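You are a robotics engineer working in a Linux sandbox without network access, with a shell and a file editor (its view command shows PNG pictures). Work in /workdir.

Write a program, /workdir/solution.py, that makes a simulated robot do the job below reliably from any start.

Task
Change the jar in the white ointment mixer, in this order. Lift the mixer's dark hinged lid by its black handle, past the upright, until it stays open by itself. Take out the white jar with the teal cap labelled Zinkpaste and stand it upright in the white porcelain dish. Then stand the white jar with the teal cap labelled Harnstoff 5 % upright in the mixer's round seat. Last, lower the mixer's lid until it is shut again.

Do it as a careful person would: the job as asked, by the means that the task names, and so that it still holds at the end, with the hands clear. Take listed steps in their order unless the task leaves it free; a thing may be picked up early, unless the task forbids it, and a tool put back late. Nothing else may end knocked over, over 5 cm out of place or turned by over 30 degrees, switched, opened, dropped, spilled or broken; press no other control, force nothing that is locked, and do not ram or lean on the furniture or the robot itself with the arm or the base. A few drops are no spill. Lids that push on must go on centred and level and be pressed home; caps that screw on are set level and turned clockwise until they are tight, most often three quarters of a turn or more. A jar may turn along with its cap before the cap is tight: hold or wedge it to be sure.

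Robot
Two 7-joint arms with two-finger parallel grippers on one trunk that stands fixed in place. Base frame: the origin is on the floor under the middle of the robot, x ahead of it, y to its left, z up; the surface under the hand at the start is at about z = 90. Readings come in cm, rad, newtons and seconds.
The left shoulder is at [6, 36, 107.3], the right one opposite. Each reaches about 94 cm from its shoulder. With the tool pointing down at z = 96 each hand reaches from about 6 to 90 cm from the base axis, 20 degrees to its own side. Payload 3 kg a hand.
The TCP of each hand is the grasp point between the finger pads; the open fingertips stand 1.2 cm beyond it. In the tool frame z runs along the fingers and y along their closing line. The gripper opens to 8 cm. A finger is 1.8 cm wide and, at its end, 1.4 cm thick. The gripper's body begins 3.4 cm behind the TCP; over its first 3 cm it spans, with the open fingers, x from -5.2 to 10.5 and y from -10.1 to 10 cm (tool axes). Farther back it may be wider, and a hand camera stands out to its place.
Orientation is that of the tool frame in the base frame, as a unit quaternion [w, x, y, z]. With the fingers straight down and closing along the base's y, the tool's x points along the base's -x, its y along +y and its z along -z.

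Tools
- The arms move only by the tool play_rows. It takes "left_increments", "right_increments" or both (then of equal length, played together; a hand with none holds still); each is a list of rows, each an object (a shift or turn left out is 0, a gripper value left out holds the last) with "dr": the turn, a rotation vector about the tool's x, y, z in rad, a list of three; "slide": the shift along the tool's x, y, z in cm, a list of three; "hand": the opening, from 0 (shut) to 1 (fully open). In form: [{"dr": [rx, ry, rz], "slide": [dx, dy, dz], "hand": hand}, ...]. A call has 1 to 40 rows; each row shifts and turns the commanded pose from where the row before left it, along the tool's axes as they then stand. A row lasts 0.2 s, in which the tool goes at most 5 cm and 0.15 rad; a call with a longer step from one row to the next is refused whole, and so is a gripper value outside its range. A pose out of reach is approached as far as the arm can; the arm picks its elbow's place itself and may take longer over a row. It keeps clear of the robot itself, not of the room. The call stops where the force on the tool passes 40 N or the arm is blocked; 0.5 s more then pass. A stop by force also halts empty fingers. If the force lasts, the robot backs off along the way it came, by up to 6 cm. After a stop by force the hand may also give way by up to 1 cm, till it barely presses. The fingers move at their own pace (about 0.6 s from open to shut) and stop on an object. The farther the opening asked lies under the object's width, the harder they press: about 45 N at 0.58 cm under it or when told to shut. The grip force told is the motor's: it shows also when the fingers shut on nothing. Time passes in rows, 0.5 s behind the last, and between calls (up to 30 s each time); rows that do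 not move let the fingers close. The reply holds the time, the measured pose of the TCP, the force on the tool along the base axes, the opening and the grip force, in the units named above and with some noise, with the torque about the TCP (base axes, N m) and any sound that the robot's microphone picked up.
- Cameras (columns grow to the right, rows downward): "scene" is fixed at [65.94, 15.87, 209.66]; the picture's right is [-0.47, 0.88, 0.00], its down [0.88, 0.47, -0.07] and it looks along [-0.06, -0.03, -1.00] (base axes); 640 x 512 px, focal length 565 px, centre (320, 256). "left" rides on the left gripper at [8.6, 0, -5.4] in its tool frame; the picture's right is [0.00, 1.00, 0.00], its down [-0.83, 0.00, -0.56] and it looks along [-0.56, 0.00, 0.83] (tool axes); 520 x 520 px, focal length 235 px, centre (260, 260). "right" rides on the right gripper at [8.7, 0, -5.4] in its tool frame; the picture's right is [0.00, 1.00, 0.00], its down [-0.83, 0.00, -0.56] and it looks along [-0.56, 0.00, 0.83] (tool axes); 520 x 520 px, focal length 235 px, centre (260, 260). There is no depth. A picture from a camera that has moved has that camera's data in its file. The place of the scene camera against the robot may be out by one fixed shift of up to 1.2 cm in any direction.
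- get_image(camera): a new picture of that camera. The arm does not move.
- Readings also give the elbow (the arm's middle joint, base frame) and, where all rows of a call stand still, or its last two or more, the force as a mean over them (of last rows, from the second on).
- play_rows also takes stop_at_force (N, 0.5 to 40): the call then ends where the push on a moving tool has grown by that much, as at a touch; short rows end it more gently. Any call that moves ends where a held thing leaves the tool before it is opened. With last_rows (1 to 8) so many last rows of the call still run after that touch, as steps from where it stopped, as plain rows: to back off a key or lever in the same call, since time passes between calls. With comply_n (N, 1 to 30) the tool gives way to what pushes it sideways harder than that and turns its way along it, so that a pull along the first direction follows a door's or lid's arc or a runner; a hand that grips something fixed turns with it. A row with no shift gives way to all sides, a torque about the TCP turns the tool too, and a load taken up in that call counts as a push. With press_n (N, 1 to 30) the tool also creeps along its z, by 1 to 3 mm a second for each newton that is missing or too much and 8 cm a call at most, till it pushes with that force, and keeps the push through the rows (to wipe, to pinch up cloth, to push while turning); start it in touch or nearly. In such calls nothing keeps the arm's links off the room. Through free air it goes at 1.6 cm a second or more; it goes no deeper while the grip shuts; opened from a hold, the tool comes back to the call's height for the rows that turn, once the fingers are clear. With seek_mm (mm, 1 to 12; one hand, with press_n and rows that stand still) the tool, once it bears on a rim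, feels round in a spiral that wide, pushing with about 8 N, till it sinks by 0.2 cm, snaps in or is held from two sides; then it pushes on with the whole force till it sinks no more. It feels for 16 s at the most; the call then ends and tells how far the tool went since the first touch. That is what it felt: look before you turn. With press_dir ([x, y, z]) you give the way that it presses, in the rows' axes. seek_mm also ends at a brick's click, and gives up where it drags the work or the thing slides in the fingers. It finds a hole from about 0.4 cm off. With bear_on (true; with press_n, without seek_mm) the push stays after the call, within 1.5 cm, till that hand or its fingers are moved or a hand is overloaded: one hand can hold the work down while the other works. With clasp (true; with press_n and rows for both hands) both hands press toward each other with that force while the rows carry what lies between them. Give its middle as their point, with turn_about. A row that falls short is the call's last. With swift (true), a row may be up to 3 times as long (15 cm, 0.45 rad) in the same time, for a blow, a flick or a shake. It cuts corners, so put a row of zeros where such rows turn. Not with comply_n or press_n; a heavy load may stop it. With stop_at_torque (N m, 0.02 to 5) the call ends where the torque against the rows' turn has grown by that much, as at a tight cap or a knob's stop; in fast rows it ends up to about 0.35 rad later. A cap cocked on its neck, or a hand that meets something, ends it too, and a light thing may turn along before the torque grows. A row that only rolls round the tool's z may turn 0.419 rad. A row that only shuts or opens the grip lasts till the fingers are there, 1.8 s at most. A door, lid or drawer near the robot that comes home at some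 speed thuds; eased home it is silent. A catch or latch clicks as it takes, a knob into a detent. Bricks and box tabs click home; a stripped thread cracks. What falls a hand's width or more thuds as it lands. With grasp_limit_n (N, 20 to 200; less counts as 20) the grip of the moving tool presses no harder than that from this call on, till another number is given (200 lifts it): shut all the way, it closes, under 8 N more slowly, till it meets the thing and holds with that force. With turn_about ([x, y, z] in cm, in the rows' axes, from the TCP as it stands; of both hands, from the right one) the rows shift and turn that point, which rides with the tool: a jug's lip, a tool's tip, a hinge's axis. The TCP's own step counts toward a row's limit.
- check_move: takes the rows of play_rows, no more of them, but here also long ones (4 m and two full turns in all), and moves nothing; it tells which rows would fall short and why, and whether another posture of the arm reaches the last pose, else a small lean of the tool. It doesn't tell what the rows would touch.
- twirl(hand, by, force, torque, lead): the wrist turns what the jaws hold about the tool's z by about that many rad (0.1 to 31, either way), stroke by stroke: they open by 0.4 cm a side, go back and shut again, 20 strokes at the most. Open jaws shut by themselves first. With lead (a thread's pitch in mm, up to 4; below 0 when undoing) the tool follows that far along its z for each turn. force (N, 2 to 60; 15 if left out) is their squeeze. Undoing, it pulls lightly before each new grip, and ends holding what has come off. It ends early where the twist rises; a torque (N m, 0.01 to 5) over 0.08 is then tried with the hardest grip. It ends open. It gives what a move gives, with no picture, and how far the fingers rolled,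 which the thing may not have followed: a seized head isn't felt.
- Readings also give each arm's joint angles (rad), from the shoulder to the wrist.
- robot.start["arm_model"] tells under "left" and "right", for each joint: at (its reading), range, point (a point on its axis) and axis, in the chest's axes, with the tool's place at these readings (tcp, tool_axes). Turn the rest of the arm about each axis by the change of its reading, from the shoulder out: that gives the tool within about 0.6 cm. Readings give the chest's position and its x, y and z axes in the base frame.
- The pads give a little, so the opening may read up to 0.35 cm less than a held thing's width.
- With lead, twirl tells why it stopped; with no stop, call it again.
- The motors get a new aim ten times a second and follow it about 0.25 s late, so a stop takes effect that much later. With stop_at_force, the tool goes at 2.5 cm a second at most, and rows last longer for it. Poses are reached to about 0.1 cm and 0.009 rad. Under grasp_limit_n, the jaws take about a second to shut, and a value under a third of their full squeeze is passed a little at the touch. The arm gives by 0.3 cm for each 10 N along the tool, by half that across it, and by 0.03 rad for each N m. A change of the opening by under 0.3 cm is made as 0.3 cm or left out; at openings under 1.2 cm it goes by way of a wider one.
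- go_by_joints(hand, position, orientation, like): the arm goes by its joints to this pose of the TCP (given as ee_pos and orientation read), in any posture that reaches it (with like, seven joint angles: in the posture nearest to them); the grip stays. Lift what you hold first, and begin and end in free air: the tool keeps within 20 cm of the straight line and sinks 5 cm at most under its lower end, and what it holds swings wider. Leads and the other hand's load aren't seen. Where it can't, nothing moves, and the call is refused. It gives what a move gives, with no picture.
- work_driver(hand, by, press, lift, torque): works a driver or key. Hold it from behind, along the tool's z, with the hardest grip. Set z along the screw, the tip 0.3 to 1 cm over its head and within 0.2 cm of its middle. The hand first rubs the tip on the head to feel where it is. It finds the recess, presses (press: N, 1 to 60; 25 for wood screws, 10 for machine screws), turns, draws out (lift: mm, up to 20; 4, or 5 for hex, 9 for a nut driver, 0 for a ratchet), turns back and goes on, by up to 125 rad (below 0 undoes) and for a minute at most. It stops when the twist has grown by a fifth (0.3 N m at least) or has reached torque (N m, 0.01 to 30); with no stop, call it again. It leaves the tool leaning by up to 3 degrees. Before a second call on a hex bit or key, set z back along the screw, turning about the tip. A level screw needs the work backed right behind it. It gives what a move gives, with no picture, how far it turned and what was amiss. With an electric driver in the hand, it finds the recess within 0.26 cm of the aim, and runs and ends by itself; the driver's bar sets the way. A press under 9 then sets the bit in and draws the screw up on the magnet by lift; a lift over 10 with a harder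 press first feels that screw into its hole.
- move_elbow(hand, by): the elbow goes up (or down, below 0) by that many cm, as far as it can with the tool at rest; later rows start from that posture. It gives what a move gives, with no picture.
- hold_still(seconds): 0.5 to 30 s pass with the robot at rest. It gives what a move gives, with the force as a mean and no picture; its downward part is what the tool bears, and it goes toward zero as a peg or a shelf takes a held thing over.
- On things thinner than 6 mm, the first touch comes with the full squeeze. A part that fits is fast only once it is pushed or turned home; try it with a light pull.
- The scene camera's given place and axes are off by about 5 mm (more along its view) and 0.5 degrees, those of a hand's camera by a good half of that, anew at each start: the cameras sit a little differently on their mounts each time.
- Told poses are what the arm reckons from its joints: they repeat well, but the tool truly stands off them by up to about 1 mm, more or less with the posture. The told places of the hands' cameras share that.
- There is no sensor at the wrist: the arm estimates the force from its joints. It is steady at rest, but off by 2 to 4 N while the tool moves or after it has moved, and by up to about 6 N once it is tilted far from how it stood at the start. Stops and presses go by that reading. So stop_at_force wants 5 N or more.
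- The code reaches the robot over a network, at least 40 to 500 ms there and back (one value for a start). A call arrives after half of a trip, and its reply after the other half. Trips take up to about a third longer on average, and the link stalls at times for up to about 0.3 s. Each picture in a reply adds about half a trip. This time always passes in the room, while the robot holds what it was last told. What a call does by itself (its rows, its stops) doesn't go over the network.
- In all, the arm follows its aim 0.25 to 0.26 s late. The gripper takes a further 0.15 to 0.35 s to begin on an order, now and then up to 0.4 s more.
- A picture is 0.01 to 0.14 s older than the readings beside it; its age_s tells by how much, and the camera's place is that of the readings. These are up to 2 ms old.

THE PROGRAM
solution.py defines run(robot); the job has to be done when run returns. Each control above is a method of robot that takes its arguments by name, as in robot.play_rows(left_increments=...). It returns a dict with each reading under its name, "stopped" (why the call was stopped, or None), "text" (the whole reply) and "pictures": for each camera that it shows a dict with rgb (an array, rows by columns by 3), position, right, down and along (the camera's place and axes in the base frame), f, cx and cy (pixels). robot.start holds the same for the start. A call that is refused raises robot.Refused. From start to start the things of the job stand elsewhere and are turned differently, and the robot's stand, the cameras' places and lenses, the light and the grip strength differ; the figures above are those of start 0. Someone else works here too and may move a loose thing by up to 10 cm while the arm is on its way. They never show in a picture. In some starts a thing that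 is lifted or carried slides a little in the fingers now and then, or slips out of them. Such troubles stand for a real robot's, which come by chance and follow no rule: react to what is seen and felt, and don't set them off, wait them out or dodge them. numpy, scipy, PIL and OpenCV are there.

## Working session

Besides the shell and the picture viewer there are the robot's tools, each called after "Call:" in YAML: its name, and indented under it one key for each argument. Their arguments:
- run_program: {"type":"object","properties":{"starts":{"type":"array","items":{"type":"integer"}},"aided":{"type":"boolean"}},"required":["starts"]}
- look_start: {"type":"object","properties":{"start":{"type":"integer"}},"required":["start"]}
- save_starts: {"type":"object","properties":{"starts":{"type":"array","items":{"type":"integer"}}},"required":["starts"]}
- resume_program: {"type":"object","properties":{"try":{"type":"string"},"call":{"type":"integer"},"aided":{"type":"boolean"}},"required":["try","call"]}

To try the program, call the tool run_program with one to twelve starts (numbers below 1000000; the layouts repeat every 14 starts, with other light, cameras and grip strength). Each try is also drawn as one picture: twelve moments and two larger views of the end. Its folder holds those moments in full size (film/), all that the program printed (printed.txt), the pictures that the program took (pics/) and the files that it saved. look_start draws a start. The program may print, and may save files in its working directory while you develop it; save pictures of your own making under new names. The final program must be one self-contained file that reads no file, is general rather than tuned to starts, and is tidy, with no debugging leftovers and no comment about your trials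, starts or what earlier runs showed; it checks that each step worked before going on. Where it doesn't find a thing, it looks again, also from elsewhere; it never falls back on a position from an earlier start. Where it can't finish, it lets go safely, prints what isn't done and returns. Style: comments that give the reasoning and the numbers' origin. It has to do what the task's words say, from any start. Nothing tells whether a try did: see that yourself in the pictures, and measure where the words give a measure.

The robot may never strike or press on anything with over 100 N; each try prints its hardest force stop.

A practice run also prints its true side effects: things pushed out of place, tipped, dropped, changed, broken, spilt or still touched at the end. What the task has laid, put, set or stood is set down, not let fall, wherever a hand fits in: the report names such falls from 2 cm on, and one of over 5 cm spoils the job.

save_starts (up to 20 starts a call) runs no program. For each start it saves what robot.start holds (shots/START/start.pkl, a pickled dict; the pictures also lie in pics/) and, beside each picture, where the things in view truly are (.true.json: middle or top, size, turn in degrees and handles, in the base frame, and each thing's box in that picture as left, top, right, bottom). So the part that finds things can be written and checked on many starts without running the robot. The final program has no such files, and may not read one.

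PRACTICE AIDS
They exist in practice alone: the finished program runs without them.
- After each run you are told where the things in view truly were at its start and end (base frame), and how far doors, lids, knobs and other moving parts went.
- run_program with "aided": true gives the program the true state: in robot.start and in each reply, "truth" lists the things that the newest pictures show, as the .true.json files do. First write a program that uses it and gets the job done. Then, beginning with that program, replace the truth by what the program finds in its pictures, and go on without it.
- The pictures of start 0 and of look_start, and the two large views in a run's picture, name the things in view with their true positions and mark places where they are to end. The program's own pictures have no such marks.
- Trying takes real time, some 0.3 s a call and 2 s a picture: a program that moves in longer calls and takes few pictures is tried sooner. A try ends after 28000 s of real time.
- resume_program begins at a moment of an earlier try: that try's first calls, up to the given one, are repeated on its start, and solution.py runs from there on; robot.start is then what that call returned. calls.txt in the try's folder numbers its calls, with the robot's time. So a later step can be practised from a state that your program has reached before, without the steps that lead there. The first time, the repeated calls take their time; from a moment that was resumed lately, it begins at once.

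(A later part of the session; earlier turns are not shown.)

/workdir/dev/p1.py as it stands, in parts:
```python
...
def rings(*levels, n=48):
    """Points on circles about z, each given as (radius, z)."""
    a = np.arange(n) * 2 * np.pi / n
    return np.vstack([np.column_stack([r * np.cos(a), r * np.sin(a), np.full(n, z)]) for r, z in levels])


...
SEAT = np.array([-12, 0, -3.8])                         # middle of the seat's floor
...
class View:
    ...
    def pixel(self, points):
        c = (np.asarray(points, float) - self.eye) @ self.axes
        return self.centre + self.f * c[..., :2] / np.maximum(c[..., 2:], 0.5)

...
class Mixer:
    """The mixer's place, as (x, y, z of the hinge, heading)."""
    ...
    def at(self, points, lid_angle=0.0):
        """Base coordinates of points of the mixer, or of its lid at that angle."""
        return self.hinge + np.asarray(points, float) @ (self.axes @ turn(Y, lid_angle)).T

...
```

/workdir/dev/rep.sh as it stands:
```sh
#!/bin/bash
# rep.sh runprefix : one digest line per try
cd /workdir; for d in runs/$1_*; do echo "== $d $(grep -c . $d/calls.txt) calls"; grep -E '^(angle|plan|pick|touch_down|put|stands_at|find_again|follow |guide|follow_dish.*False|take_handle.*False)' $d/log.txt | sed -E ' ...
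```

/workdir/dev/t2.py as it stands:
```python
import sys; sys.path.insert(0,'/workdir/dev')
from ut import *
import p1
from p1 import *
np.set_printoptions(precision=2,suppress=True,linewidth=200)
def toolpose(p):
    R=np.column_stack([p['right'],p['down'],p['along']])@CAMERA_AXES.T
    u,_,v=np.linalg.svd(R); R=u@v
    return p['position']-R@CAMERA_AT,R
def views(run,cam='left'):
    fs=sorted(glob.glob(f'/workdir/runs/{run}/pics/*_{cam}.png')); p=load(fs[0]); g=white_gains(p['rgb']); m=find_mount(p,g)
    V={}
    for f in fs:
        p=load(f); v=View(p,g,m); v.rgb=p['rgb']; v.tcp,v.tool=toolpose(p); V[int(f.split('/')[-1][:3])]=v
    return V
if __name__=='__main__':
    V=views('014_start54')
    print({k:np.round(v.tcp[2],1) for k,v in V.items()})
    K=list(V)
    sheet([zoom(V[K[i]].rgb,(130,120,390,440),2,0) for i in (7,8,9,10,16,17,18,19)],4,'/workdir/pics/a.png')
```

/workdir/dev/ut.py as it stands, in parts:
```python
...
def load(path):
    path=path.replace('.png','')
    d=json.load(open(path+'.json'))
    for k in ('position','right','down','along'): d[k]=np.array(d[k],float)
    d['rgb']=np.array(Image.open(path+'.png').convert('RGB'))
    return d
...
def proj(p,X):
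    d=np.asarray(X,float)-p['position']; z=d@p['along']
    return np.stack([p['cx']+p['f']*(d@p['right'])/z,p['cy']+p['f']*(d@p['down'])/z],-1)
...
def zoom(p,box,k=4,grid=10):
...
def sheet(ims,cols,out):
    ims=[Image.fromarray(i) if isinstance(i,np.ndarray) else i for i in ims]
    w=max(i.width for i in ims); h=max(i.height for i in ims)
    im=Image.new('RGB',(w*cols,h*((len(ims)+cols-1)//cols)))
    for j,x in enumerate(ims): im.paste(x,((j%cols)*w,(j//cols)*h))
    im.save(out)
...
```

Call:
run_program:
  starts: [68,69,70,71,72,73,74,75,76,77,78,79]

```text
start 68: the program ran to its end; ended at 146 s after 73 calls; force stops 0; side effects: none; picture: runs/018_start68/film.png
truly, at the start (base frame, cm): ointment mixer lid middle [72.3, 25.0, 109.6], turned to -0.0 degrees (shut 0.0, open 100.0); catch dish top [81.8, -9.9, 90.7], turned 76.0 degrees; mixing jar middle [48.0, 6.0, 93.6], turned -90.0 degrees
truly, at the end (base frame, cm): ointment mixer lid middle [72.3, 25.0, 109.6], turned to -0.0 degrees (shut 0.0, open 100.0); mixing jar middle [81.8, -9.8, 94.3], turned -111.0 degrees; catch dish top [81.8, -9.9, 90.7], turned 76.0 degrees; ointment mixer start key middle [58.0, 23.0, 100.1], slid to -0.0 (shut 0.0, open 0.2)
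truly, parts that move: ointment mixer lid turns from 0 (shut) to 100 (open) degrees: -0 at the start, -0 to 100 on the way, -0 at the end; ointment mixer stop key slides from 0 (shut) to 2 (open) mm: -0 at the start, -0 to -0 on the way, -0 at the end; ointment mixer start key slides from 0 (shut) to 2 (open) mm: -0 at the start, -0 to -0 on the way, -0 at the end; ointment mixer power switch turns from -12 (shut) to 12 (open) degrees: -12 at the start, -12 to -12 on the way, -12 at the end; ointment mixer time dial turns from 0 (shut) to 180 (open) degrees: 0 at the start, 0 to 0 on the way, 0 at the end; making bench first unit first drawer slides from 0 (shut) to 430 (open) mm: 0 at the start, 0 to 0 on the way, 0 at the end; mixer cup turns from 0 (shut) to 360 (open) degrees: 0 at the start, -0.3 to 0 on the way, -0.3 at the end; hotplate stirrer heat dial turns from 0 (shut) to 240 (open) degrees: 0 at the start, 0 to 0 on the way, 0 at the end
The jar is changed and the lid is shut.

start 69: the program ran to its end; ended at 142 s after 73 calls; force stops 0; side effects: none; picture: runs/018_start69/film.png
truly, at the start (base frame, cm): ointment mixer lid middle [72.3, 25.0, 109.6], turned to -0.0 degrees (shut 0.0, open 100.0); catch dish top [70.0, -4.6, 90.7], turned -143.0 degrees; mixing jar middle [48.0, 6.0, 93.6], turned -90.0 degrees; ointment mixer start key middle [58.0, 23.0, 100.1], slid to -0.0 (shut 0.0, open 0.2)
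truly, at the end (base frame, cm): ointment mixer lid middle [72.3, 25.0, 109.6], turned to -0.0 degrees (shut 0.0, open 100.0); mixing jar middle [70.0, -4.6, 94.3], turned -111.0 degrees; catch dish top [70.0, -4.6, 90.7], turned -143.0 degrees; ointment mixer start key middle [58.0, 23.0, 100.1], slid to -0.0 (shut 0.0, open 0.2)
truly, parts that move: ointment mixer lid turns from 0 (shut) to 100 (open) degrees: -0 at the start, -0 to 100 on the way, -0 at the end; ointment mixer start key slides from 0 (shut) to 2 (open) mm: -0 at the start, -0 to -0 on the way, -0 at the end; ointment mixer stop key slides from 0 (shut) to 2 (open) mm: -0 at the start, -0 to -0 on the way, -0 at the end; ointment mixer power switch turns from -12 (shut) to 12 (open) degrees: -12 at the start, -12 to -12 on the way, -12 at the end; ointment mixer time dial turns from 0 (shut) to 180 (open) degrees: 0 at the start, 0 to 0 on the way, 0 at the end; making bench first unit first drawer slides from 0 (shut) to 430 (open) mm: 0 at the start, 0 to 0 on the way, 0 at the end; mixer cup turns from 0 (shut) to 360 (open) degrees: -0 at the start, -0 to -0 on the way, 0 at the end; hotplate stirrer heat dial turns from 0 (shut) to 240 (open) degrees: 0 at the start, 0 to 0 on the way, 0 at the end
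The jar is changed and the lid is shut.

start 70: the program ran to its end; ended at 138 s after 73 calls; force stops 0; side effects: none; picture: runs/018_start70/film.png
truly, at the start (base frame, cm): ointment mixer lid middle [72.3, 30.0, 109.6], turned to -0.0 degrees (shut 0.0, open 100.0); catch dish top [82.6, -4.1, 90.7], turned 18.0 degrees; mixing jar middle [48.0, 11.0, 93.6], turned -90.0 degrees; lid middle [48.0, 11.0, 96.8], turned -90.0 degrees
truly, at the end (base frame, cm): ointment mixer lid middle [72.3, 30.0, 109.6], turned to -0.0 degrees (shut 0.0, open 100.0); mixing jar middle [82.5, -4.1, 94.3], turned -112.0 degrees; catch dish top [82.6, -4.1, 90.7], turned 18.0 degrees; ointment mixer start key middle [58.0, 28.0, 100.1], slid to -0.0 (shut 0.0, open 0.2); ointment mixer stop key middle [58.0, 23.5, 100.1], slid to -0.0 (shut 0.0, open 0.2)
truly, parts that move: ointment mixer lid turns from 0 (shut) to 100 (open) degrees: -0 at the start, -0 to 100 on the way, -0 at the end; ointment mixer stop key slides from 0 (shut) to 2 (open) mm: -0 at the start, -0 to -0 on the way, -0 at the end; ointment mixer start key slides from 0 (shut) to 2 (open) mm: -0 at the start, -0 to -0 on the way, -0 at the end; ointment mixer power switch turns from -12 (shut) to 12 (open) degrees: -12 at the start, -12 to -12 on the way, -12 at the end; ointment mixer time dial turns from 0 (shut) to 180 (open) degrees: 0 at the start, 0 to 0 on the way, 0 at the end; making bench first unit first drawer slides from 0 (shut) to 430 (open) mm: 0 at the start, 0 to 0 on the way, 0 at the end; mixer cup turns from 0 (shut) to 360 (open) degrees: -0 at the start, -0 to -0 on the way, 0 at the end; hotplate stirrer heat dial turns from 0 (shut) to 240 (open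) degrees: 0 at the start, 0 to 0 on the way, 0 at the end
The jar is changed and the lid is shut.

start 71: the program ran to its end; ended at 160 s after 73 calls; force stops 0; side effects: none; picture: runs/018_start71/film.png
truly, at the start (base frame, cm): ointment mixer lid middle [72.3, 25.0, 109.6], turned to -0.0 degrees (shut 0.0, open 100.0); catch dish top [72.8, -1.3, 90.7], turned 12.0 degrees; mixing jar middle [48.0, 6.0, 93.6], turned -90.0 degrees; lid middle [48.0, 6.0, 96.8], turned -90.0 degrees; ointment mixer power switch middle [57.9, 13.5, 100.3], turned to -12.0 degrees (shut -12.0, open 12.0)
truly, at the end (base frame, cm): ointment mixer lid middle [72.3, 25.0, 109.6], turned to -0.0 degrees (shut 0.0, open 100.0); mixing jar middle [72.7, -1.2, 94.3], turned -107.0 degrees; catch dish top [72.8, -1.3, 90.7], turned 12.0 degrees; ointment mixer start key middle [58.0, 23.0, 100.1], slid to -0.0 (shut 0.0, open 0.2)
truly, parts that move: ointment mixer lid turns from 0 (shut) to 100 (open) degrees: -0 at the start, -0 to 100 on the way, -0 at the end; ointment mixer power switch turns from -12 (shut) to 12 (open) degrees: -12 at the start, -12 to -12 on the way, -12 at the end; ointment mixer stop key slides from 0 (shut) to 2 (open) mm: -0 at the start, -0 to -0 on the way, -0 at the end; ointment mixer start key slides from 0 (shut) to 2 (open) mm: -0 at the start, -0 to -0 on the way, -0 at the end; ointment mixer time dial turns from 0 (shut) to 180 (open) degrees: 0 at the start, 0 to 0 on the way, 0 at the end; making bench first unit first drawer slides from 0 (shut) to 430 (open) mm: 0 at the start, 0 to 0 on the way, 0 at the end; mixer cup turns from 0 (shut) to 360 (open) degrees: -0 at the start, -0 to 1.1 on the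 way, 1.1 at the end; hotplate stirrer heat dial turns from 0 (shut) to 240 (open) degrees: 0 at the start, 0 to 0 on the way, 0 at the end
The jar is changed and the lid is shut.

start 72: the program ran to its end; ended at 138 s after 73 calls; force stops 0; side effects: none; picture: runs/018_start72/film.png
truly, at the start (base frame, cm): ointment mixer lid middle [72.3, 25.0, 109.6], turned to -0.0 degrees (shut 0.0, open 100.0); catch dish top [69.8, -3.5, 90.7], turned -176.0 degrees; mixing jar middle [48.0, 6.0, 93.6], turned -90.0 degrees
truly, at the end (base frame, cm): ointment mixer lid middle [72.3, 25.0, 109.6], turned to -0.0 degrees (shut 0.0, open 100.0); mixing jar middle [69.7, -3.5, 94.3], turned -112.0 degrees; catch dish top [69.8, -3.5, 90.7], turned -176.0 degrees; ointment mixer start key middle [58.0, 23.0, 100.1], slid to -0.0 (shut 0.0, open 0.2)
truly, parts that move: ointment mixer lid turns from 0 (shut) to 100 (open) degrees: -0 at the start, -0 to 100 on the way, -0 at the end; ointment mixer stop key slides from 0 (shut) to 2 (open) mm: -0 at the start, -0 to -0 on the way, -0 at the end; ointment mixer start key slides from 0 (shut) to 2 (open) mm: -0 at the start, -0 to -0 on the way, -0 at the end; ointment mixer power switch turns from -12 (shut) to 12 (open) degrees: -12 at the start, -12 to -12 on the way, -12 at the end; ointment mixer time dial turns from 0 (shut) to 180 (open) degrees: 0 at the start, 0 to 0 on the way, 0 at the end; making bench first unit first drawer slides from 0 (shut) to 430 (open) mm: 0 at the start, 0 to 0 on the way, 0 at the end; mixer cup turns from 0 (shut) to 360 (open) degrees: 0 at the start, 0 to 0.1 on the way, 0.1 at the end; hotplate stirrer heat dial turns from 0 (shut) to 240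 (open) degrees: 0 at the start, 0 to 0 on the way, 0 at the end
The jar is changed and the lid is shut.

start 73: the program ran to its end; ended at 156 s after 73 calls; force stops 0; side effects: none; picture: runs/018_start73/film.png
truly, at the start (base frame, cm): ointment mixer lid middle [72.3, 25.0, 109.6], turned to -0.0 degrees (shut 0.0, open 100.0); catch dish top [68.2, -3.4, 90.7], turned 49.0 degrees; mixing jar middle [48.0, 6.0, 93.6], turned -90.0 degrees; lid middle [48.0, 6.0, 96.8], turned -90.0 degrees
truly, at the end (base frame, cm): ointment mixer lid middle [72.3, 25.0, 109.6], turned to -0.0 degrees (shut 0.0, open 100.0); mixing jar middle [68.0, -3.2, 94.3], turned -115.0 degrees; catch dish top [68.2, -3.4, 90.7], turned 49.0 degrees; ointment mixer start key middle [58.0, 23.0, 100.1], slid to -0.0 (shut 0.0, open 0.2)
truly, parts that move: ointment mixer lid turns from 0 (shut) to 100 (open) degrees: -0 at the start, -0 to 100 on the way, -0 at the end; ointment mixer stop key slides from 0 (shut) to 2 (open) mm: -0 at the start, -0 to -0 on the way, -0 at the end; ointment mixer start key slides from 0 (shut) to 2 (open) mm: -0 at the start, -0 to -0 on the way, -0 at the end; ointment mixer power switch turns from -12 (shut) to 12 (open) degrees: -12 at the start, -12 to -12 on the way, -12 at the end; ointment mixer time dial turns from 0 (shut) to 180 (open) degrees: 0 at the start, 0 to 0 on the way, 0 at the end; making bench first unit first drawer slides from 0 (shut) to 430 (open) mm: 0 at the start, 0 to 0 on the way, 0 at the end; mixer cup turns from 0 (shut) to 360 (open) degrees: 0 at the start, 0 to 0.1 on the way, 0.1 at the end; hotplate stirrer heat dial turns from 0 (shut) to 240 (open) degrees: 0 at the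 start, 0 to 0 on the way, 0 at the end
The jar is changed and the lid is shut.

start 74: the program ran to its end; ended at 163 s after 86 calls; force stops 0; side effects: none; picture: runs/018_start74/film.png
truly, at the start (base frame, cm): ointment mixer lid middle [72.3, 30.0, 109.6], turned to -0.0 degrees (shut 0.0, open 100.0); catch dish top [67.7, 1.2, 90.7], turned 96.0 degrees; mixing jar middle [48.0, 11.0, 93.6], turned -90.0 degrees; lid middle [48.0, 11.0, 96.8], turned -90.0 degrees
truly, at the end (base frame, cm): ointment mixer lid middle [72.3, 30.0, 109.6], turned to -0.0 degrees (shut 0.0, open 100.0); mixing jar middle [67.5, 1.3, 94.3], turned -111.0 degrees; catch dish top [67.7, 1.2, 90.7], turned 96.0 degrees; ointment mixer start key middle [58.0, 28.0, 100.1], slid to -0.0 (shut 0.0, open 0.2); ointment mixer stop key middle [58.0, 23.5, 100.1], slid to -0.0 (shut 0.0, open 0.2)
truly, parts that move: ointment mixer lid turns from 0 (shut) to 100 (open) degrees: -0 at the start, -0 to 100 on the way, -0 at the end; ointment mixer stop key slides from 0 (shut) to 2 (open) mm: -0 at the start, -0 to -0 on the way, -0 at the end; ointment mixer start key slides from 0 (shut) to 2 (open) mm: -0 at the start, -0 to -0 on the way, -0 at the end; ointment mixer power switch turns from -12 (shut) to 12 (open) degrees: -12 at the start, -12 to -12 on the way, -12 at the end; ointment mixer time dial turns from 0 (shut) to 180 (open) degrees: 0 at the start, 0 to 0 on the way, 0 at the end; making bench first unit first drawer slides from 0 (shut) to 430 (open) mm: 0 at the start, 0 to 0 on the way, 0 at the end; mixer cup turns from 0 (shut) to 360 (open) degrees: -0 at the start, -0 to -0 on the way, 0 at the end; hotplate stirrer heat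 dial turns from 0 (shut) to 240 (open) degrees: 0 at the start, 0 to 0 on the way, 0 at the end
t55 [ 71.35  27.9  113.86] stopped in row 4 (left hand): the held thing left the tool; the commanded pose is now the measured o
The jar is changed and the lid is shut.

start 75: the program ran to its end; ended at 156 s after 73 calls; force stops 0; side effects: none; picture: runs/018_start75/film.png
truly, at the start (base frame, cm): ointment mixer lid middle [72.3, 30.0, 109.6], turned to -0.0 degrees (shut 0.0, open 100.0); catch dish top [68.8, -0.1, 90.7], turned -134.0 degrees; mixing jar middle [48.0, 11.0, 93.6], turned -90.0 degrees
truly, at the end (base frame, cm): ointment mixer lid middle [72.3, 30.0, 109.6], turned to -0.0 degrees (shut 0.0, open 100.0); mixing jar middle [68.7, -0.1, 94.3], turned -115.0 degrees; catch dish top [68.8, -0.1, 90.7], turned -134.0 degrees; ointment mixer start key middle [58.0, 28.0, 100.1], slid to -0.0 (shut 0.0, open 0.2); ointment mixer stop key middle [58.0, 23.5, 100.1], slid to -0.0 (shut 0.0, open 0.2)
truly, parts that move: ointment mixer lid turns from 0 (shut) to 100 (open) degrees: -0 at the start, -0 to 100 on the way, -0 at the end; ointment mixer stop key slides from 0 (shut) to 2 (open) mm: -0 at the start, -0 to -0 on the way, -0 at the end; ointment mixer start key slides from 0 (shut) to 2 (open) mm: -0 at the start, -0 to -0 on the way, -0 at the end; ointment mixer power switch turns from -12 (shut) to 12 (open) degrees: -12 at the start, -12 to -12 on the way, -12 at the end; ointment mixer time dial turns from 0 (shut) to 180 (open) degrees: 0 at the start, 0 to 0 on the way, 0 at the end; making bench first unit first drawer slides from 0 (shut) to 430 (open) mm: 0 at the start, 0 to 0 on the way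, 0 at the end; mixer cup turns from 0 (shut) to 360 (open) degrees: 0 at the start, -0.4 to 0 on the way, -0.4 at the end; hotplate stirrer heat dial turns from 0 (shut) to 240 (open) degrees: 0 at the start, 0 to 0 on the way, 0 at the end
The jar is changed and the lid is shut.

start 76: the program ran to its end; ended at 142 s after 73 calls; force stops 0; side effects: none; picture: runs/018_start76/film.png
truly, at the start (base frame, cm): ointment mixer lid middle [72.3, 25.0, 109.6], turned to -0.0 degrees (shut 0.0, open 100.0); catch dish top [69.7, -5.0, 90.7], turned 132.0 degrees; mixing jar middle [48.0, 6.0, 93.6], turned -90.0 degrees
truly, at the end (base frame, cm): ointment mixer lid middle [72.3, 25.0, 109.6], turned to -0.0 degrees (shut 0.0, open 100.0); mixing jar middle [69.6, -4.9, 94.3], turned -113.0 degrees; catch dish top [69.7, -5.0, 90.7], turned 132.0 degrees; ointment mixer start key middle [58.0, 23.0, 100.1], slid to -0.0 (shut 0.0, open 0.2)
truly, parts that move: ointment mixer lid turns from 0 (shut) to 100 (open) degrees: -0 at the start, -0 to 100 on the way, -0 at the end; ointment mixer stop key slides from 0 (shut) to 2 (open) mm: -0 at the start, -0 to -0 on the way, -0 at the end; ointment mixer start key slides from 0 (shut) to 2 (open) mm: -0 at the start, -0 to -0 on the way, -0 at the end; ointment mixer power switch turns from -12 (shut) to 12 (open) degrees: -12 at the start, -12 to -12 on the way, -12 at the end; ointment mixer time dial turns from 0 (shut) to 180 (open) degrees: 0 at the start, 0 to 0 on the way, 0 at the end; making bench first unit first drawer slides from 0 (shut) to 430 (open) mm: 0 at the start, 0 to 0 on the way, 0 at the end; mixer cup turns from 0 (shut) to 360 (open) degrees: 0 at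 the start, 0 to 0.1 on the way, 0.1 at the end; hotplate stirrer heat dial turns from 0 (shut) to 240 (open) degrees: 0 at the start, 0 to 0 on the way, 0 at the end
The jar is changed and the lid is shut.

start 77: the program ran to its end; ended at 141 s after 73 calls; force stops 0; side effects: none; picture: runs/018_start77/film.png
truly, at the start (base frame, cm): ointment mixer lid middle [72.3, 25.0, 109.6], turned to -0.0 degrees (shut 0.0, open 100.0); catch dish top [61.2, -0.5, 90.7], turned -66.0 degrees; mixing jar middle [48.0, 6.0, 93.6], turned -90.0 degrees
truly, at the end (base frame, cm): ointment mixer lid middle [72.3, 25.0, 109.6], turned to -0.0 degrees (shut 0.0, open 100.0); mixing jar middle [61.2, -0.5, 94.3], turned -90.0 degrees; catch dish top [61.2, -0.5, 90.7], turned -66.0 degrees; ointment mixer start key middle [58.0, 23.0, 100.1], slid to -0.0 (shut 0.0, open 0.2)
truly, parts that move: ointment mixer lid turns from 0 (shut) to 100 (open) degrees: -0 at the start, -0 to 100 on the way, -0 at the end; ointment mixer stop key slides from 0 (shut) to 2 (open) mm: -0 at the start, -0 to -0 on the way, -0 at the end; ointment mixer start key slides from 0 (shut) to 2 (open) mm: -0 at the start, -0 to -0 on the way, -0 at the end; ointment mixer power switch turns from -12 (shut) to 12 (open) degrees: -12 at the start, -12 to -12 on the way, -12 at the end; ointment mixer time dial turns from 0 (shut) to 180 (open) degrees: 0 at the start, 0 to 0 on the way, 0 at the end; making bench first unit first drawer slides from 0 (shut) to 430 (open) mm: 0 at the start, 0 to 0 on the way, 0 at the end; mixer cup turns from 0 (shut) to 360 (open) degrees: -0 at the start, -0 to 0.2 on the way, 0.2 at the end; hotplate stirrer heat dial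 turns from 0 (shut) to 240 (open) degrees: 0 at the start, 0 to 0 on the way, 0 at the end
The jar is changed and the lid is shut.

start 78: the program ran to its end; ended at 148 s after 73 calls; force stops 0; side effects: none; picture: runs/018_start78/film.png
truly, at the start (base frame, cm): ointment mixer lid middle [72.3, 30.0, 109.6], turned to -0.0 degrees (shut 0.0, open 100.0); catch dish top [84.7, 1.7, 90.7], turned 105.0 degrees; mixing jar middle [48.0, 11.0, 93.6], turned -90.0 degrees
truly, at the end (base frame, cm): ointment mixer lid middle [72.3, 30.0, 109.6], turned to -0.0 degrees (shut 0.0, open 100.0); mixing jar middle [84.6, 1.7, 94.3], turned -108.0 degrees; catch dish top [84.7, 1.7, 90.7], turned 105.0 degrees; ointment mixer start key middle [58.0, 28.0, 100.1], slid to -0.0 (shut 0.0, open 0.2); ointment mixer stop key middle [58.0, 23.5, 100.1], slid to -0.0 (shut 0.0, open 0.2)
truly, parts that move: ointment mixer lid turns from 0 (shut) to 100 (open) degrees: -0 at the start, -0 to 100 on the way, -0 at the end; ointment mixer stop key slides from 0 (shut) to 2 (open) mm: -0 at the start, -0 to -0 on the way, -0 at the end; ointment mixer start key slides from 0 (shut) to 2 (open) mm: -0 at the start, -0 to -0 on the way, -0 at the end; ointment mixer power switch turns from -12 (shut) to 12 (open) degrees: -12 at the start, -12 to -12 on the way, -12 at the end; ointment mixer time dial turns from 0 (shut) to 180 (open) degrees: 0 at the start, 0 to 0 on the way, 0 at the end; making bench first unit first drawer slides from 0 (shut) to 430 (open) mm: 0 at the start, 0 to 0 on the way, 0 at the end; mixer cup turns from 0 (shut) to 360 (open) degrees: -0 at the start, -0 to 0.1 on the way, 0.1 at the end; hotplate stirrer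 heat dial turns from 0 (shut) to 240 (open) degrees: 0 at the start, 0 to 0 on the way, 0 at the end
The jar is changed and the lid is shut.

start 79: the program ran to its end; ended at 140 s after 73 calls; force stops 0; side effects: none; picture: runs/018_start79/film.png
truly, at the start (base frame, cm): ointment mixer lid middle [72.3, 35.0, 109.6], turned to -0.0 degrees (shut 0.0, open 100.0); catch dish top [67.8, 7.7, 90.7], turned -151.0 degrees; mixing jar middle [48.0, 16.0, 93.6], turned -90.0 degrees
truly, at the end (base frame, cm): ointment mixer lid middle [72.3, 35.0, 109.6], turned to -0.0 degrees (shut 0.0, open 100.0); mixing jar middle [67.8, 7.8, 94.3], turned -114.0 degrees; catch dish top [67.8, 7.7, 90.7], turned -151.0 degrees; ointment mixer start key middle [58.0, 33.0, 100.1], slid to -0.0 (shut 0.0, open 0.2); ointment mixer stop key middle [58.0, 28.5, 100.1], slid to -0.0 (shut 0.0, open 0.2); ointment mixer power switch middle [57.9, 23.5, 100.3], turned to -12.0 degrees (shut -12.0, open 12.0)
truly, parts that move: ointment mixer lid turns from 0 (shut) to 100 (open) degrees: -0 at the start, -0 to 100 on the way, -0 at the end; ointment mixer stop key slides from 0 (shut) to 2 (open) mm: -0 at the start, -0 to -0 on the way, -0 at the end; ointment mixer start key slides from 0 (shut) to 2 (open) mm: -0 at the start, -0 to -0 on the way, -0 at the end; ointment mixer power switch turns from -12 (shut) to 12 (open) degrees: -12 at the start, -12 to -12 on the way, -12 at the end; ointment mixer time dial turns from 0 (shut) to 180 (open) degrees: 0 at the start, 0 to 0 on the way, 0 at the end; making bench first unit first drawer slides from 0 (shut) to 430 (open) mm: 0 at the start, 0 to 0 on the way, 0 at the end; mixer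 cup turns from 0 (shut) to 360 (open) degrees: -0 at the start, -0 to -0 on the way, 0 at the end; hotplate stirrer heat dial turns from 0 (shut) to 240 (open) degrees: 0 at the start, 0 to 0 on the way, 0 at the end
The jar is changed and the lid is shut.
```

```bash
cd /workdir; dev/rep.sh 018 | cut -c1-330; diff dev/p2.py dev/x2.py; grep -h "^follow " runs/018_*/log.txt | sort -k3 -n -r | head -5
```

```text
== runs/018_start68 73 calls
A0.13  A99.67  plan:left35  pick:T  m0.03 m0.03 td:T  m0.03 put:T  st:T  plan:left15  pick:T  follow  -> 0.02 [0.04 0.01 0.  ] follow  -> 0.01 [ 0.01 -0.    0.  ] td:T  follow  -> 0.02 [ 0.02 -0.05 -0.  ] put:T  st:T  A99.58  guide A70.88  A0.00  
== runs/018_start69 73 calls
A-0.15  A100.64  plan:left15  pick:T  m0.09 follow  -> 0.08 [-0.03 -0.   -0.05] td:T  follow  -> 0.10 [-0.    0.   -0.09] put:T  st:T  plan:left15  pick:T  follow  -> 0.02 [0.05 0.02 0.  ] m0.02 td:T  m0.04 put:T  st:T  A100.22  guide A70.21  A-0.17  
== runs/018_start70 73 calls
A-0.21  A99.16  plan:left35  pick:T  follow  -> 0.02 [-0.   -0.   -0.01] m0.03 td:T  m0.03 put:T  st:T  plan:left15  pick:T  follow  -> 0.02 [-0.01 -0.    0.01] m0.01 td:T  m0.02 put:T  st:T  A99.82  guide A72.41  A0.19  
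== runs/018_start71 73 calls
A0.14  A99.69  plan:left15  pick:T  m0.02 m0.04 td:T  m0.06 put:T  st:T  plan:left15  pick:T  follow  -> 0.06 [ 0.11  0.39 -0.2 ] follow  -> 0.07 [-0.08  0.49 -0.05] td:T  follow  -> 0.05 [ 0.09  0.35 -0.19] put:T  st:T  A99.68  guide A71.69  A0.10  
== runs/018_start72 73 calls
A0.61  A101.56  plan:left15  pick:T  m0.03 follow  -> 0.02 [-0.06 -0.03 -0.  ] td:T  follow  -> 0.04 [-0.05  0.01  0.  ] put:T  st:T  plan:left15  pick:T  follow  -> 0.01 [-0.03  0.    0.01] m0.01 td:T  m0.02 put:T  st:T  A99.11  guide A70.75  A0.39  
== runs/018_start73 73 calls
A-0.03  A99.73  plan:left15  pick:T  follow  -> 0.16 [-1.5   4.34  0.86] follow  -> 0.16 [-1.46  4.35  0.83] td:T  follow  -> 0.19 [-1.45  4.3   0.9 ] put:T  st:T  plan:left15  pick:T  follow  -> 0.02 [-0.    0.05  0.02] m0.03 td:T  follow  -> 0.02 [ 0.03 -0.   -0.  ] put:T  st:T  A99.80  guide A71.10  A-0.02  
== runs/018_start74 86 calls
A0.03  A99.42  plan:left15  pick:T  put:T  st:FALSE  FIND the old jar [ 71.75  29.97 109.35]  plan:left15  pick:T  follow  -> 0.02 [ 0.01  0.04 -0.  ] m0.02 td:T  m0.04 put:T  st:T  plan:left15  pick:T  follow  -> 0.08 [-0.36  2.22  0.56] follow  -> 0.09 [-0.34  2.29  0.57] td:T  follow  -> 0.10 [-0.37  2.28  0.53] put:T  st:T  
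== runs/018_start75 73 calls
A-0.06  A99.99  plan:left15  pick:T  m0.04 m0.02 td:T  m0.03 put:T  st:T  plan:left15  pick:T  follow  -> 0.02 [ 0.03 -0.02  0.  ] follow  -> 0.02 [0.05 0.03 0.  ] td:T  follow  -> 0.03 [0.02 0.01 0.  ] put:T  st:T  A100.02  guide A71.18  A-0.13  
== runs/018_start76 73 calls
A-0.58  A99.93  plan:left15  pick:T  follow  -> 0.02 [-0.  0. -0.] m0.05 td:T  m0.05 put:T  st:T  plan:left15  pick:T  m0.02 follow  -> 0.01 [-0.    0.03  0.03] td:T  m0.02 put:T  st:T  A99.95  guide A70.91  A-0.62  
== runs/018_start77 73 calls
A0.45  A99.20  plan:left15  pick:T  follow  -> 0.02 [-0.06 -0.02 -0.  ] follow  -> 0.03 [-0.02  0.    0.01] td:T  follow  -> 0.02 [-0.04  0.    0.06] put:T  st:T  plan:left15  pick:T  follow  -> 0.02 [ 0.03 -0.02 -0.  ] m0.01 td:T  follow  -> 0.02 [-0.02 -0.01 -0.  ] put:T  st:T  A99.04  guide A72.70  A0.32  
== runs/018_start78 73 calls
A0.47  A98.81  plan:left30  pick:T  follow  -> 0.03 [0.01 0.06 0.  ] m0.04 td:T  follow  -> 0.04 [ 0.01  0.01 -0.  ] put:T  st:T  plan:left15  pick:T  m0.02 m0.01 td:T  follow  -> 0.02 [-0.05 -0.    0.05] put:T  st:T  A98.73  guide A73.94  A0.50  
== runs/018_start79 73 calls
A0.11  A100.14  plan:left15  pick:T  follow  -> 0.03 [-0.01  0.03 -0.  ] follow  -> 0.02 [ 0.   -0.   -0.01] td:T  follow  -> 0.03 [0.06 0.   0.01] put:T  st:T  plan:left15  pick:T  follow  -> 0.02 [-0.03  0.02  0.  ] m0.01 td:T  m0.03 put:T  st:T  A101.04  guide A70.01  A-0.01  
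217,218c217,218
< GRIP_DEPTH = 1.5        # the TCP under the top of the cap: the pads lie on the cap, with room for it to slide
< GRIP_FORCE = 40         # firm on a jar of about 1 N, and easy on its plastic
---
> GRIP_DEPTH = 2.1        # the TCP under the top of the cap: the pads lie on the cap, with room for it to slide
> GRIP_FORCE = 200        # firm on a jar of about 1 N, and easy on its plastic
346a347
>                         globals()['GRIP_DEPTH']=min(2.3,(3.05-2.98*np.sin(np.radians(tilt)))/np.cos(np.radians(tilt)))
follow  -> 0.19 [-1.45  4.3   0.9 ]
follow  -> 0.16 [-1.5   4.34  0.86]
follow  -> 0.16 [-1.46  4.35  0.83]
follow  -> 0.10 [-0.37  2.28  0.53]
follow  -> 0.10 [-0.    0.   -0.09]
```

```bash
cd /workdir; sed -n '/^pick/,/^put/p' runs/018_start73/log.txt | head -22 | cut -c1-200; echo; tac runs/018_start74/log.txt | sed -n '/^put/,/^pick/p' | head -18| tac | cut -c1-200; cd dev; python3 - <<'E'
from t2 import *
ims=[]
for run,sel in (('018_start73',slice(7,11)),('018_start74',slice(None))):
    V=views(run); K=list(V); print({k:np.round(v.tcp[2],1) for k,v in V.items()})
    ks=K[9:13] if run.endswith('73') else K[-8:-4]
    print(ks); ims+=[zoom(V[k].rgb,(60,60,460,460),1,0) for k in ks]
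sheet(ims,4,'/workdir/pics/a.png')
E
```

```text
pick (left old 15) -> True 
    t58 l [ 68.05  -3.21 104.95] w 5.78 F [-0.5, -0.2, -0.1] q6 0.869 
follow  -> 0.16 [-1.5   4.34  0.86]
follow_dish (left .) -> True 
    t61 l [ 66.34  -2.13 105.08] w 5.78 F [-0.8, 0.7, -1.8] q6 0.611 
follow  -> 0.16 [-1.46  4.35  0.83]
follow_dish (left .) -> True 
    t66 l [66.47 -2.21 99.56] w 5.78 F [-2.4, 0.1, 1.7] q6 0.503 stopped in row 21 (left hand): TOUCH
touch_down (left [ 66.4   -2.22 100.41] R) -> True 
follow  -> 0.19 [-1.45  4.3   0.9 ]
follow_dish (left .) -> True 
    t69 l [66.47 -2.2  99.55] w 7.94 F [-2.5, 0.2, 1.7] q6 0.503 
    t70 l [ 66.46  -2.2  108.62] w 7.94 F [0.0, -0.2, -1.7] q6 0.688 
put (left old . .) -> True 
pick (left new 15) -> True 
    t87 l [ 71.54  25.11 115.9 ] w 5.7 F [-0.6, -0.5, -0.2] q6 1.011 
follow  -> 0.02 [-0.    0.05  0.02]
    t88 l [ 71.52  25.02 111.56] w 5.7 F [-0.4, 1.0, 0.8] q6 0.888 
follow  -> 0.03 [-0.13  0.07  0.1 ]
    t93 l [ 71.49  25.   106.95] w 5.7 F [-0.7, 0.4, 0.6] q6 0.775 stopped in row 18 (left hand): TOUCH
touch_down (left [ 71.4   25.09 107.02] R) -> True 
follow  -> 0.02 [ 0.03 -0.   -0.  ]

    t78 l [67.66  1.28 95.98] w 5.86 F [0.0, 1.4, 1.1] q6 0.634 stopped in row 18 (left hand): TOUCH
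touch_down (left [67.62  1.23 96.04] R) -> True 
follow  -> 0.04 [-0.08  0.03  0.12]
follow_dish (left .) -> True 
    t80 l [67.66  1.28 95.98] w 7.94 F [-0.2, 1.1, 0.9] q6 0.634 
    t82 l [ 67.66   1.3  104.98] w 7.94 F [-0.8, 1.4, -1.8] q6 0.817 
put (left old . .) -> True 
pick (left new 15) -> True 
    t98 l [ 71.6   30.08 115.94] w 5.94 F [-0.9, 1.6, -1.7] q6 1.0 
follow  -> 0.08 [-0.36  2.22  0.56]
    t99 l [ 70.95  30.08 113.95] w 5.94 F [0.1, 1.5, -0.2] q6 0.791 
follow  -> 0.09 [-0.34  2.29  0.57]
    t104 l [ 70.9   30.09 109.17] w 5.94 F [0.2, -0.4, 1.7] q6 0.681 stopped in row 18 (left hand): TOUCH
touch_down (left [ 70.96  30.06 109.46] R) -> True 
follow  -> 0.10 [-0.37  2.28  0.53]
    t105 l [ 70.9   30.1  109.16] w 7.99 F [-0.1, -0.3, 1.1] q6 0.681 
    t107 l [ 70.84  30.03 118.11] w 7.99 F [-0.2, 1.0, -2.5] q6 0.897 
put (left new . None) -> True 
{0: np.float64(145.7), 3: np.float64(129.4), 6: np.float64(121.9), 8: np.float64(117.9), 10: np.float64(132.5), 23: np.float64(132.3), 25: np.float64(115.9), 27: np.float64(111.4), 30: np.float64(107.0), 32: np.float64(107.0), 35: np.float64(104.9), 38: np.float64(105.0), 41: np.float64(99.5), 44: np.float64(108.5), 45: np.float64(108.5), 48: np.float64(104.1), 50: np.float64(99.6), 52: np.float64(95.1), 55: np.float64(95.1), 58: np.float64(115.8), 60: np.float64(111.5), 63: np.float64(106.9), 66: np.float64(115.9), 69: np.float64(132.4), 81: np.float64(132.5), 93: np.float64(132.4)}
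[32, 35, 38, 41]
{0: np.float64(145.5), 3: np.float64(129.4), 6: np.float64(122.1), 8: np.float64(118.0), 10: np.float64(132.5), 23: np.float64(132.5), 25: np.float64(116.0), 28: np.float64(111.5), 30: np.float64(107.2), 32: np.float64(107.2), 38: np.float64(122.8), 39: np.float64(122.8), 41: np.float64(116.1), 43: np.float64(111.6), 46: np.float64(107.0), 48: np.float64(107.0), 51: np.float64(104.9), 53: np.float64(100.6), 56: np.float64(96.0), 59: np.float64(104.9), 60: np.float64(104.9), 63: np.float64(104.3), 65: np.float64(99.8), 67: np.float64(95.2), 70: np.float64(95.2), 73: np.float64(115.9), 75: np.float64(113.9), 78: np.float64(109.1), 81: np.float64(118.1), 83: np.float64(132.6), 95: np.float64(132.8), 107: np.float64(132.6)}
[70, 73, 75, 78]
```

View /workdir/pics/a.png

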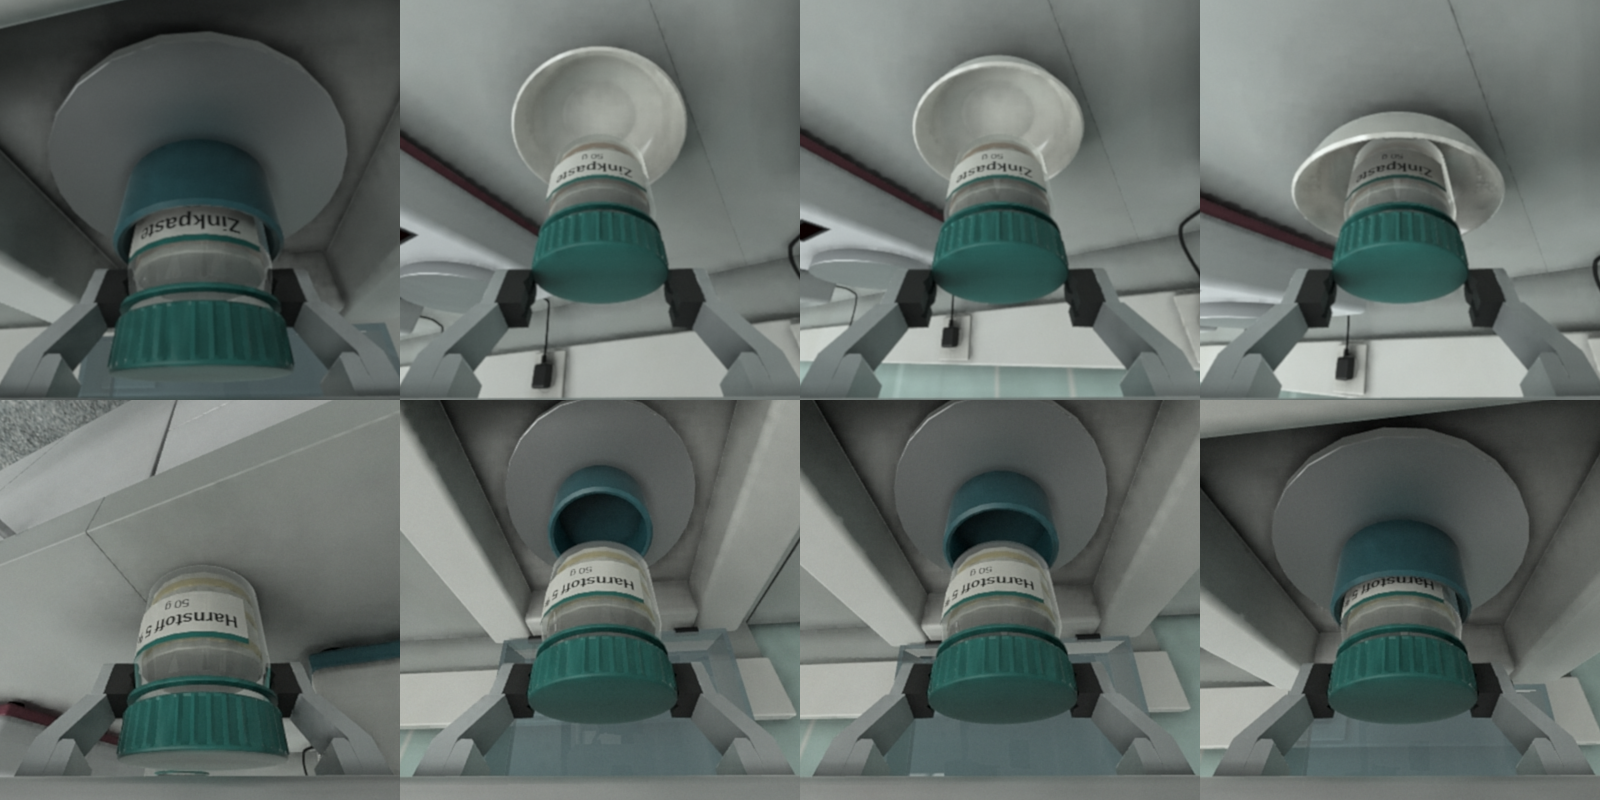

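```bash
cd /workdir/dev; python3 - <<'E'
from t2 import *
V=views('015_start63'); K=list(V); print({k:np.round(v.tcp,0) for k,v in V.items() if k>30})
a=load('/workdir/shots/3/pics/000_scene'); b=load('/workdir/shots/10/pics/000_scene')
def grid(p,z=90):
    im=Image.fromarray(p['rgb']).resize((960,768),Image.BICUBIC); d=ImageDraw.Draw(im)
    for x in range(40,111,10):
        for y in range(-60,91,10):
            u,v=proj(p,[x,y,z])*1.5; d.ellipse([u-1,v-1,u+1,v+1],fill='red')
            if x==40: d.text((u,v),str(y),fill='yellow')
            if y==50: d.text((u,v),str(x),fill='yellow')
    return im
sheet([grid(a),grid(b)],2,'/workdir/pics/a.png')
E
```

```text
{32: array([ 71.,  25., 108.]), 38: array([ 67.,  14., 123.]), 39: array([ 67.,  14., 123.]), 43: array([ 56.,  10., 128.]), 45: array([ 44.,  -8., 128.]), 48: array([ 60.,  35., 128.]), 50: array([ 40.,  25., 128.])}
```

View /workdir/pics/a.png

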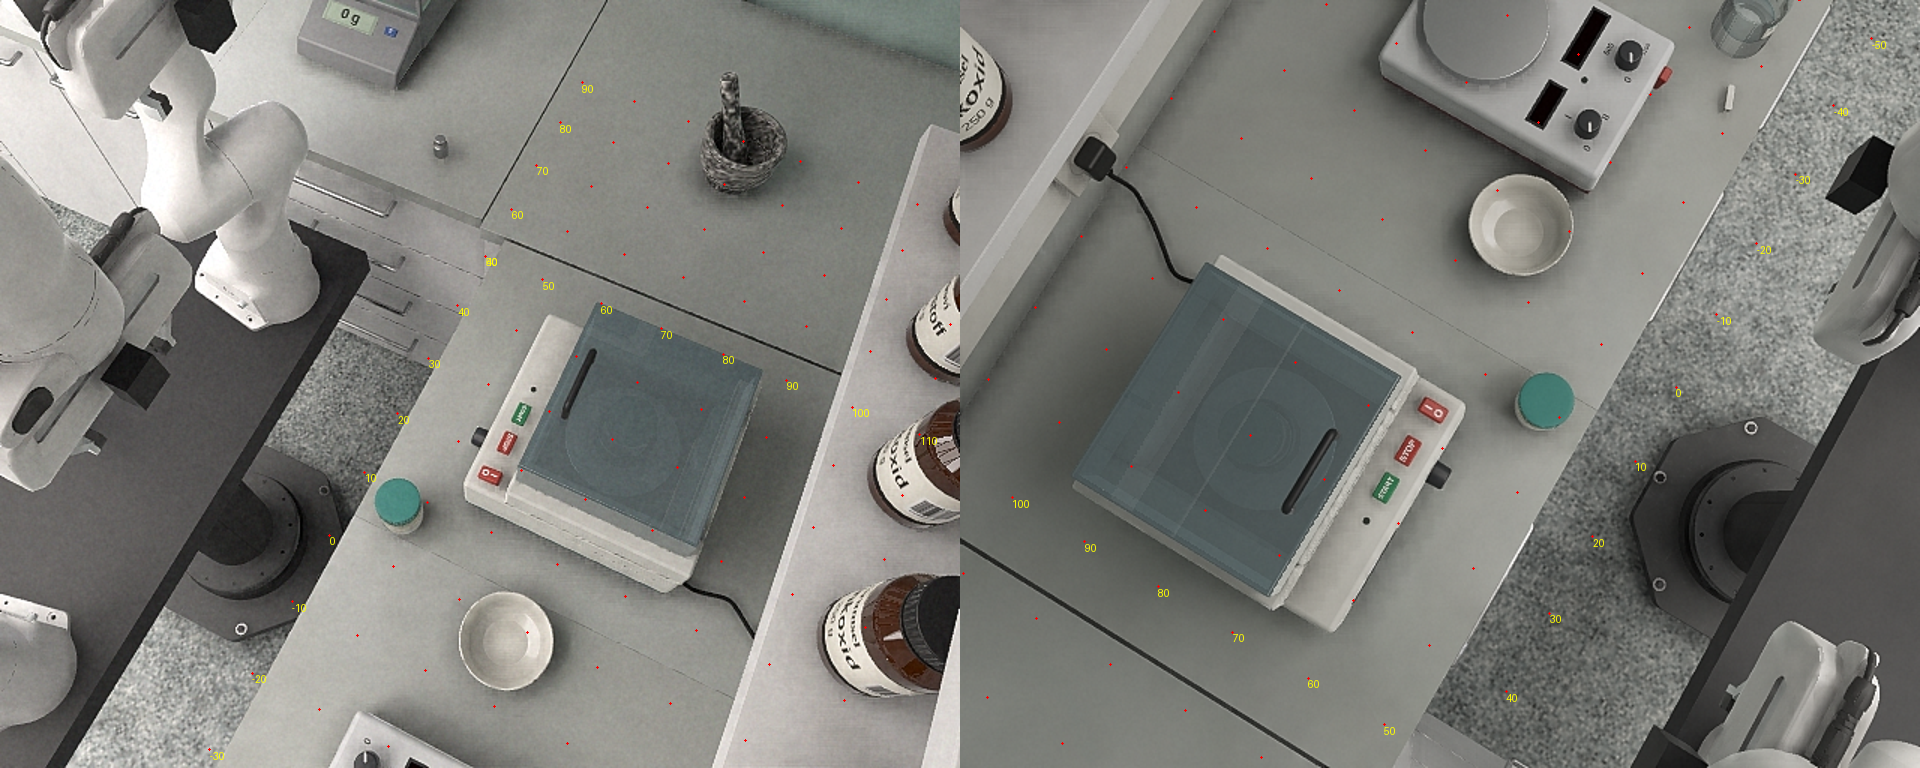

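```bash
cd /workdir/dev; python3 - <<'E'
from t2 import *
V=views('018_start73'); W=views('015_start63')
m=Mixer([83.5,25,105.5,0])
def wire(v,box_,k=2):
    im=zoom(v.rgb,box_,k,0); d=ImageDraw.Draw(im)
    def line(P,c):
        q=(v.pixel(m.at(P))+0.5-box_[:2])*k; d.line([tuple(p) for p in q],fill=c)
    def rect(x0,x1,y,z,c): line([[x0,-y,z],[x0,y,z],[x1,y,z],[x1,-y,z],[x0,-y,z]],c)
    rect(-21,-3,9,-0.5,'red'); rect(-22.3,1.5,13,-0.5,'yellow')
    line(SEAT+rings((3.75,3.1))[list(range(48))+[0]],'red'); line(SEAT+rings((7.5,-0.3))[list(range(48))+[0]],'blue')
    return im
sheet([wire(V[25],(60,0,460,400)),wire(W[48],(100,0,500,400))],2,'/workdir/pics/a.png')
E
```

```text
(no output)
```

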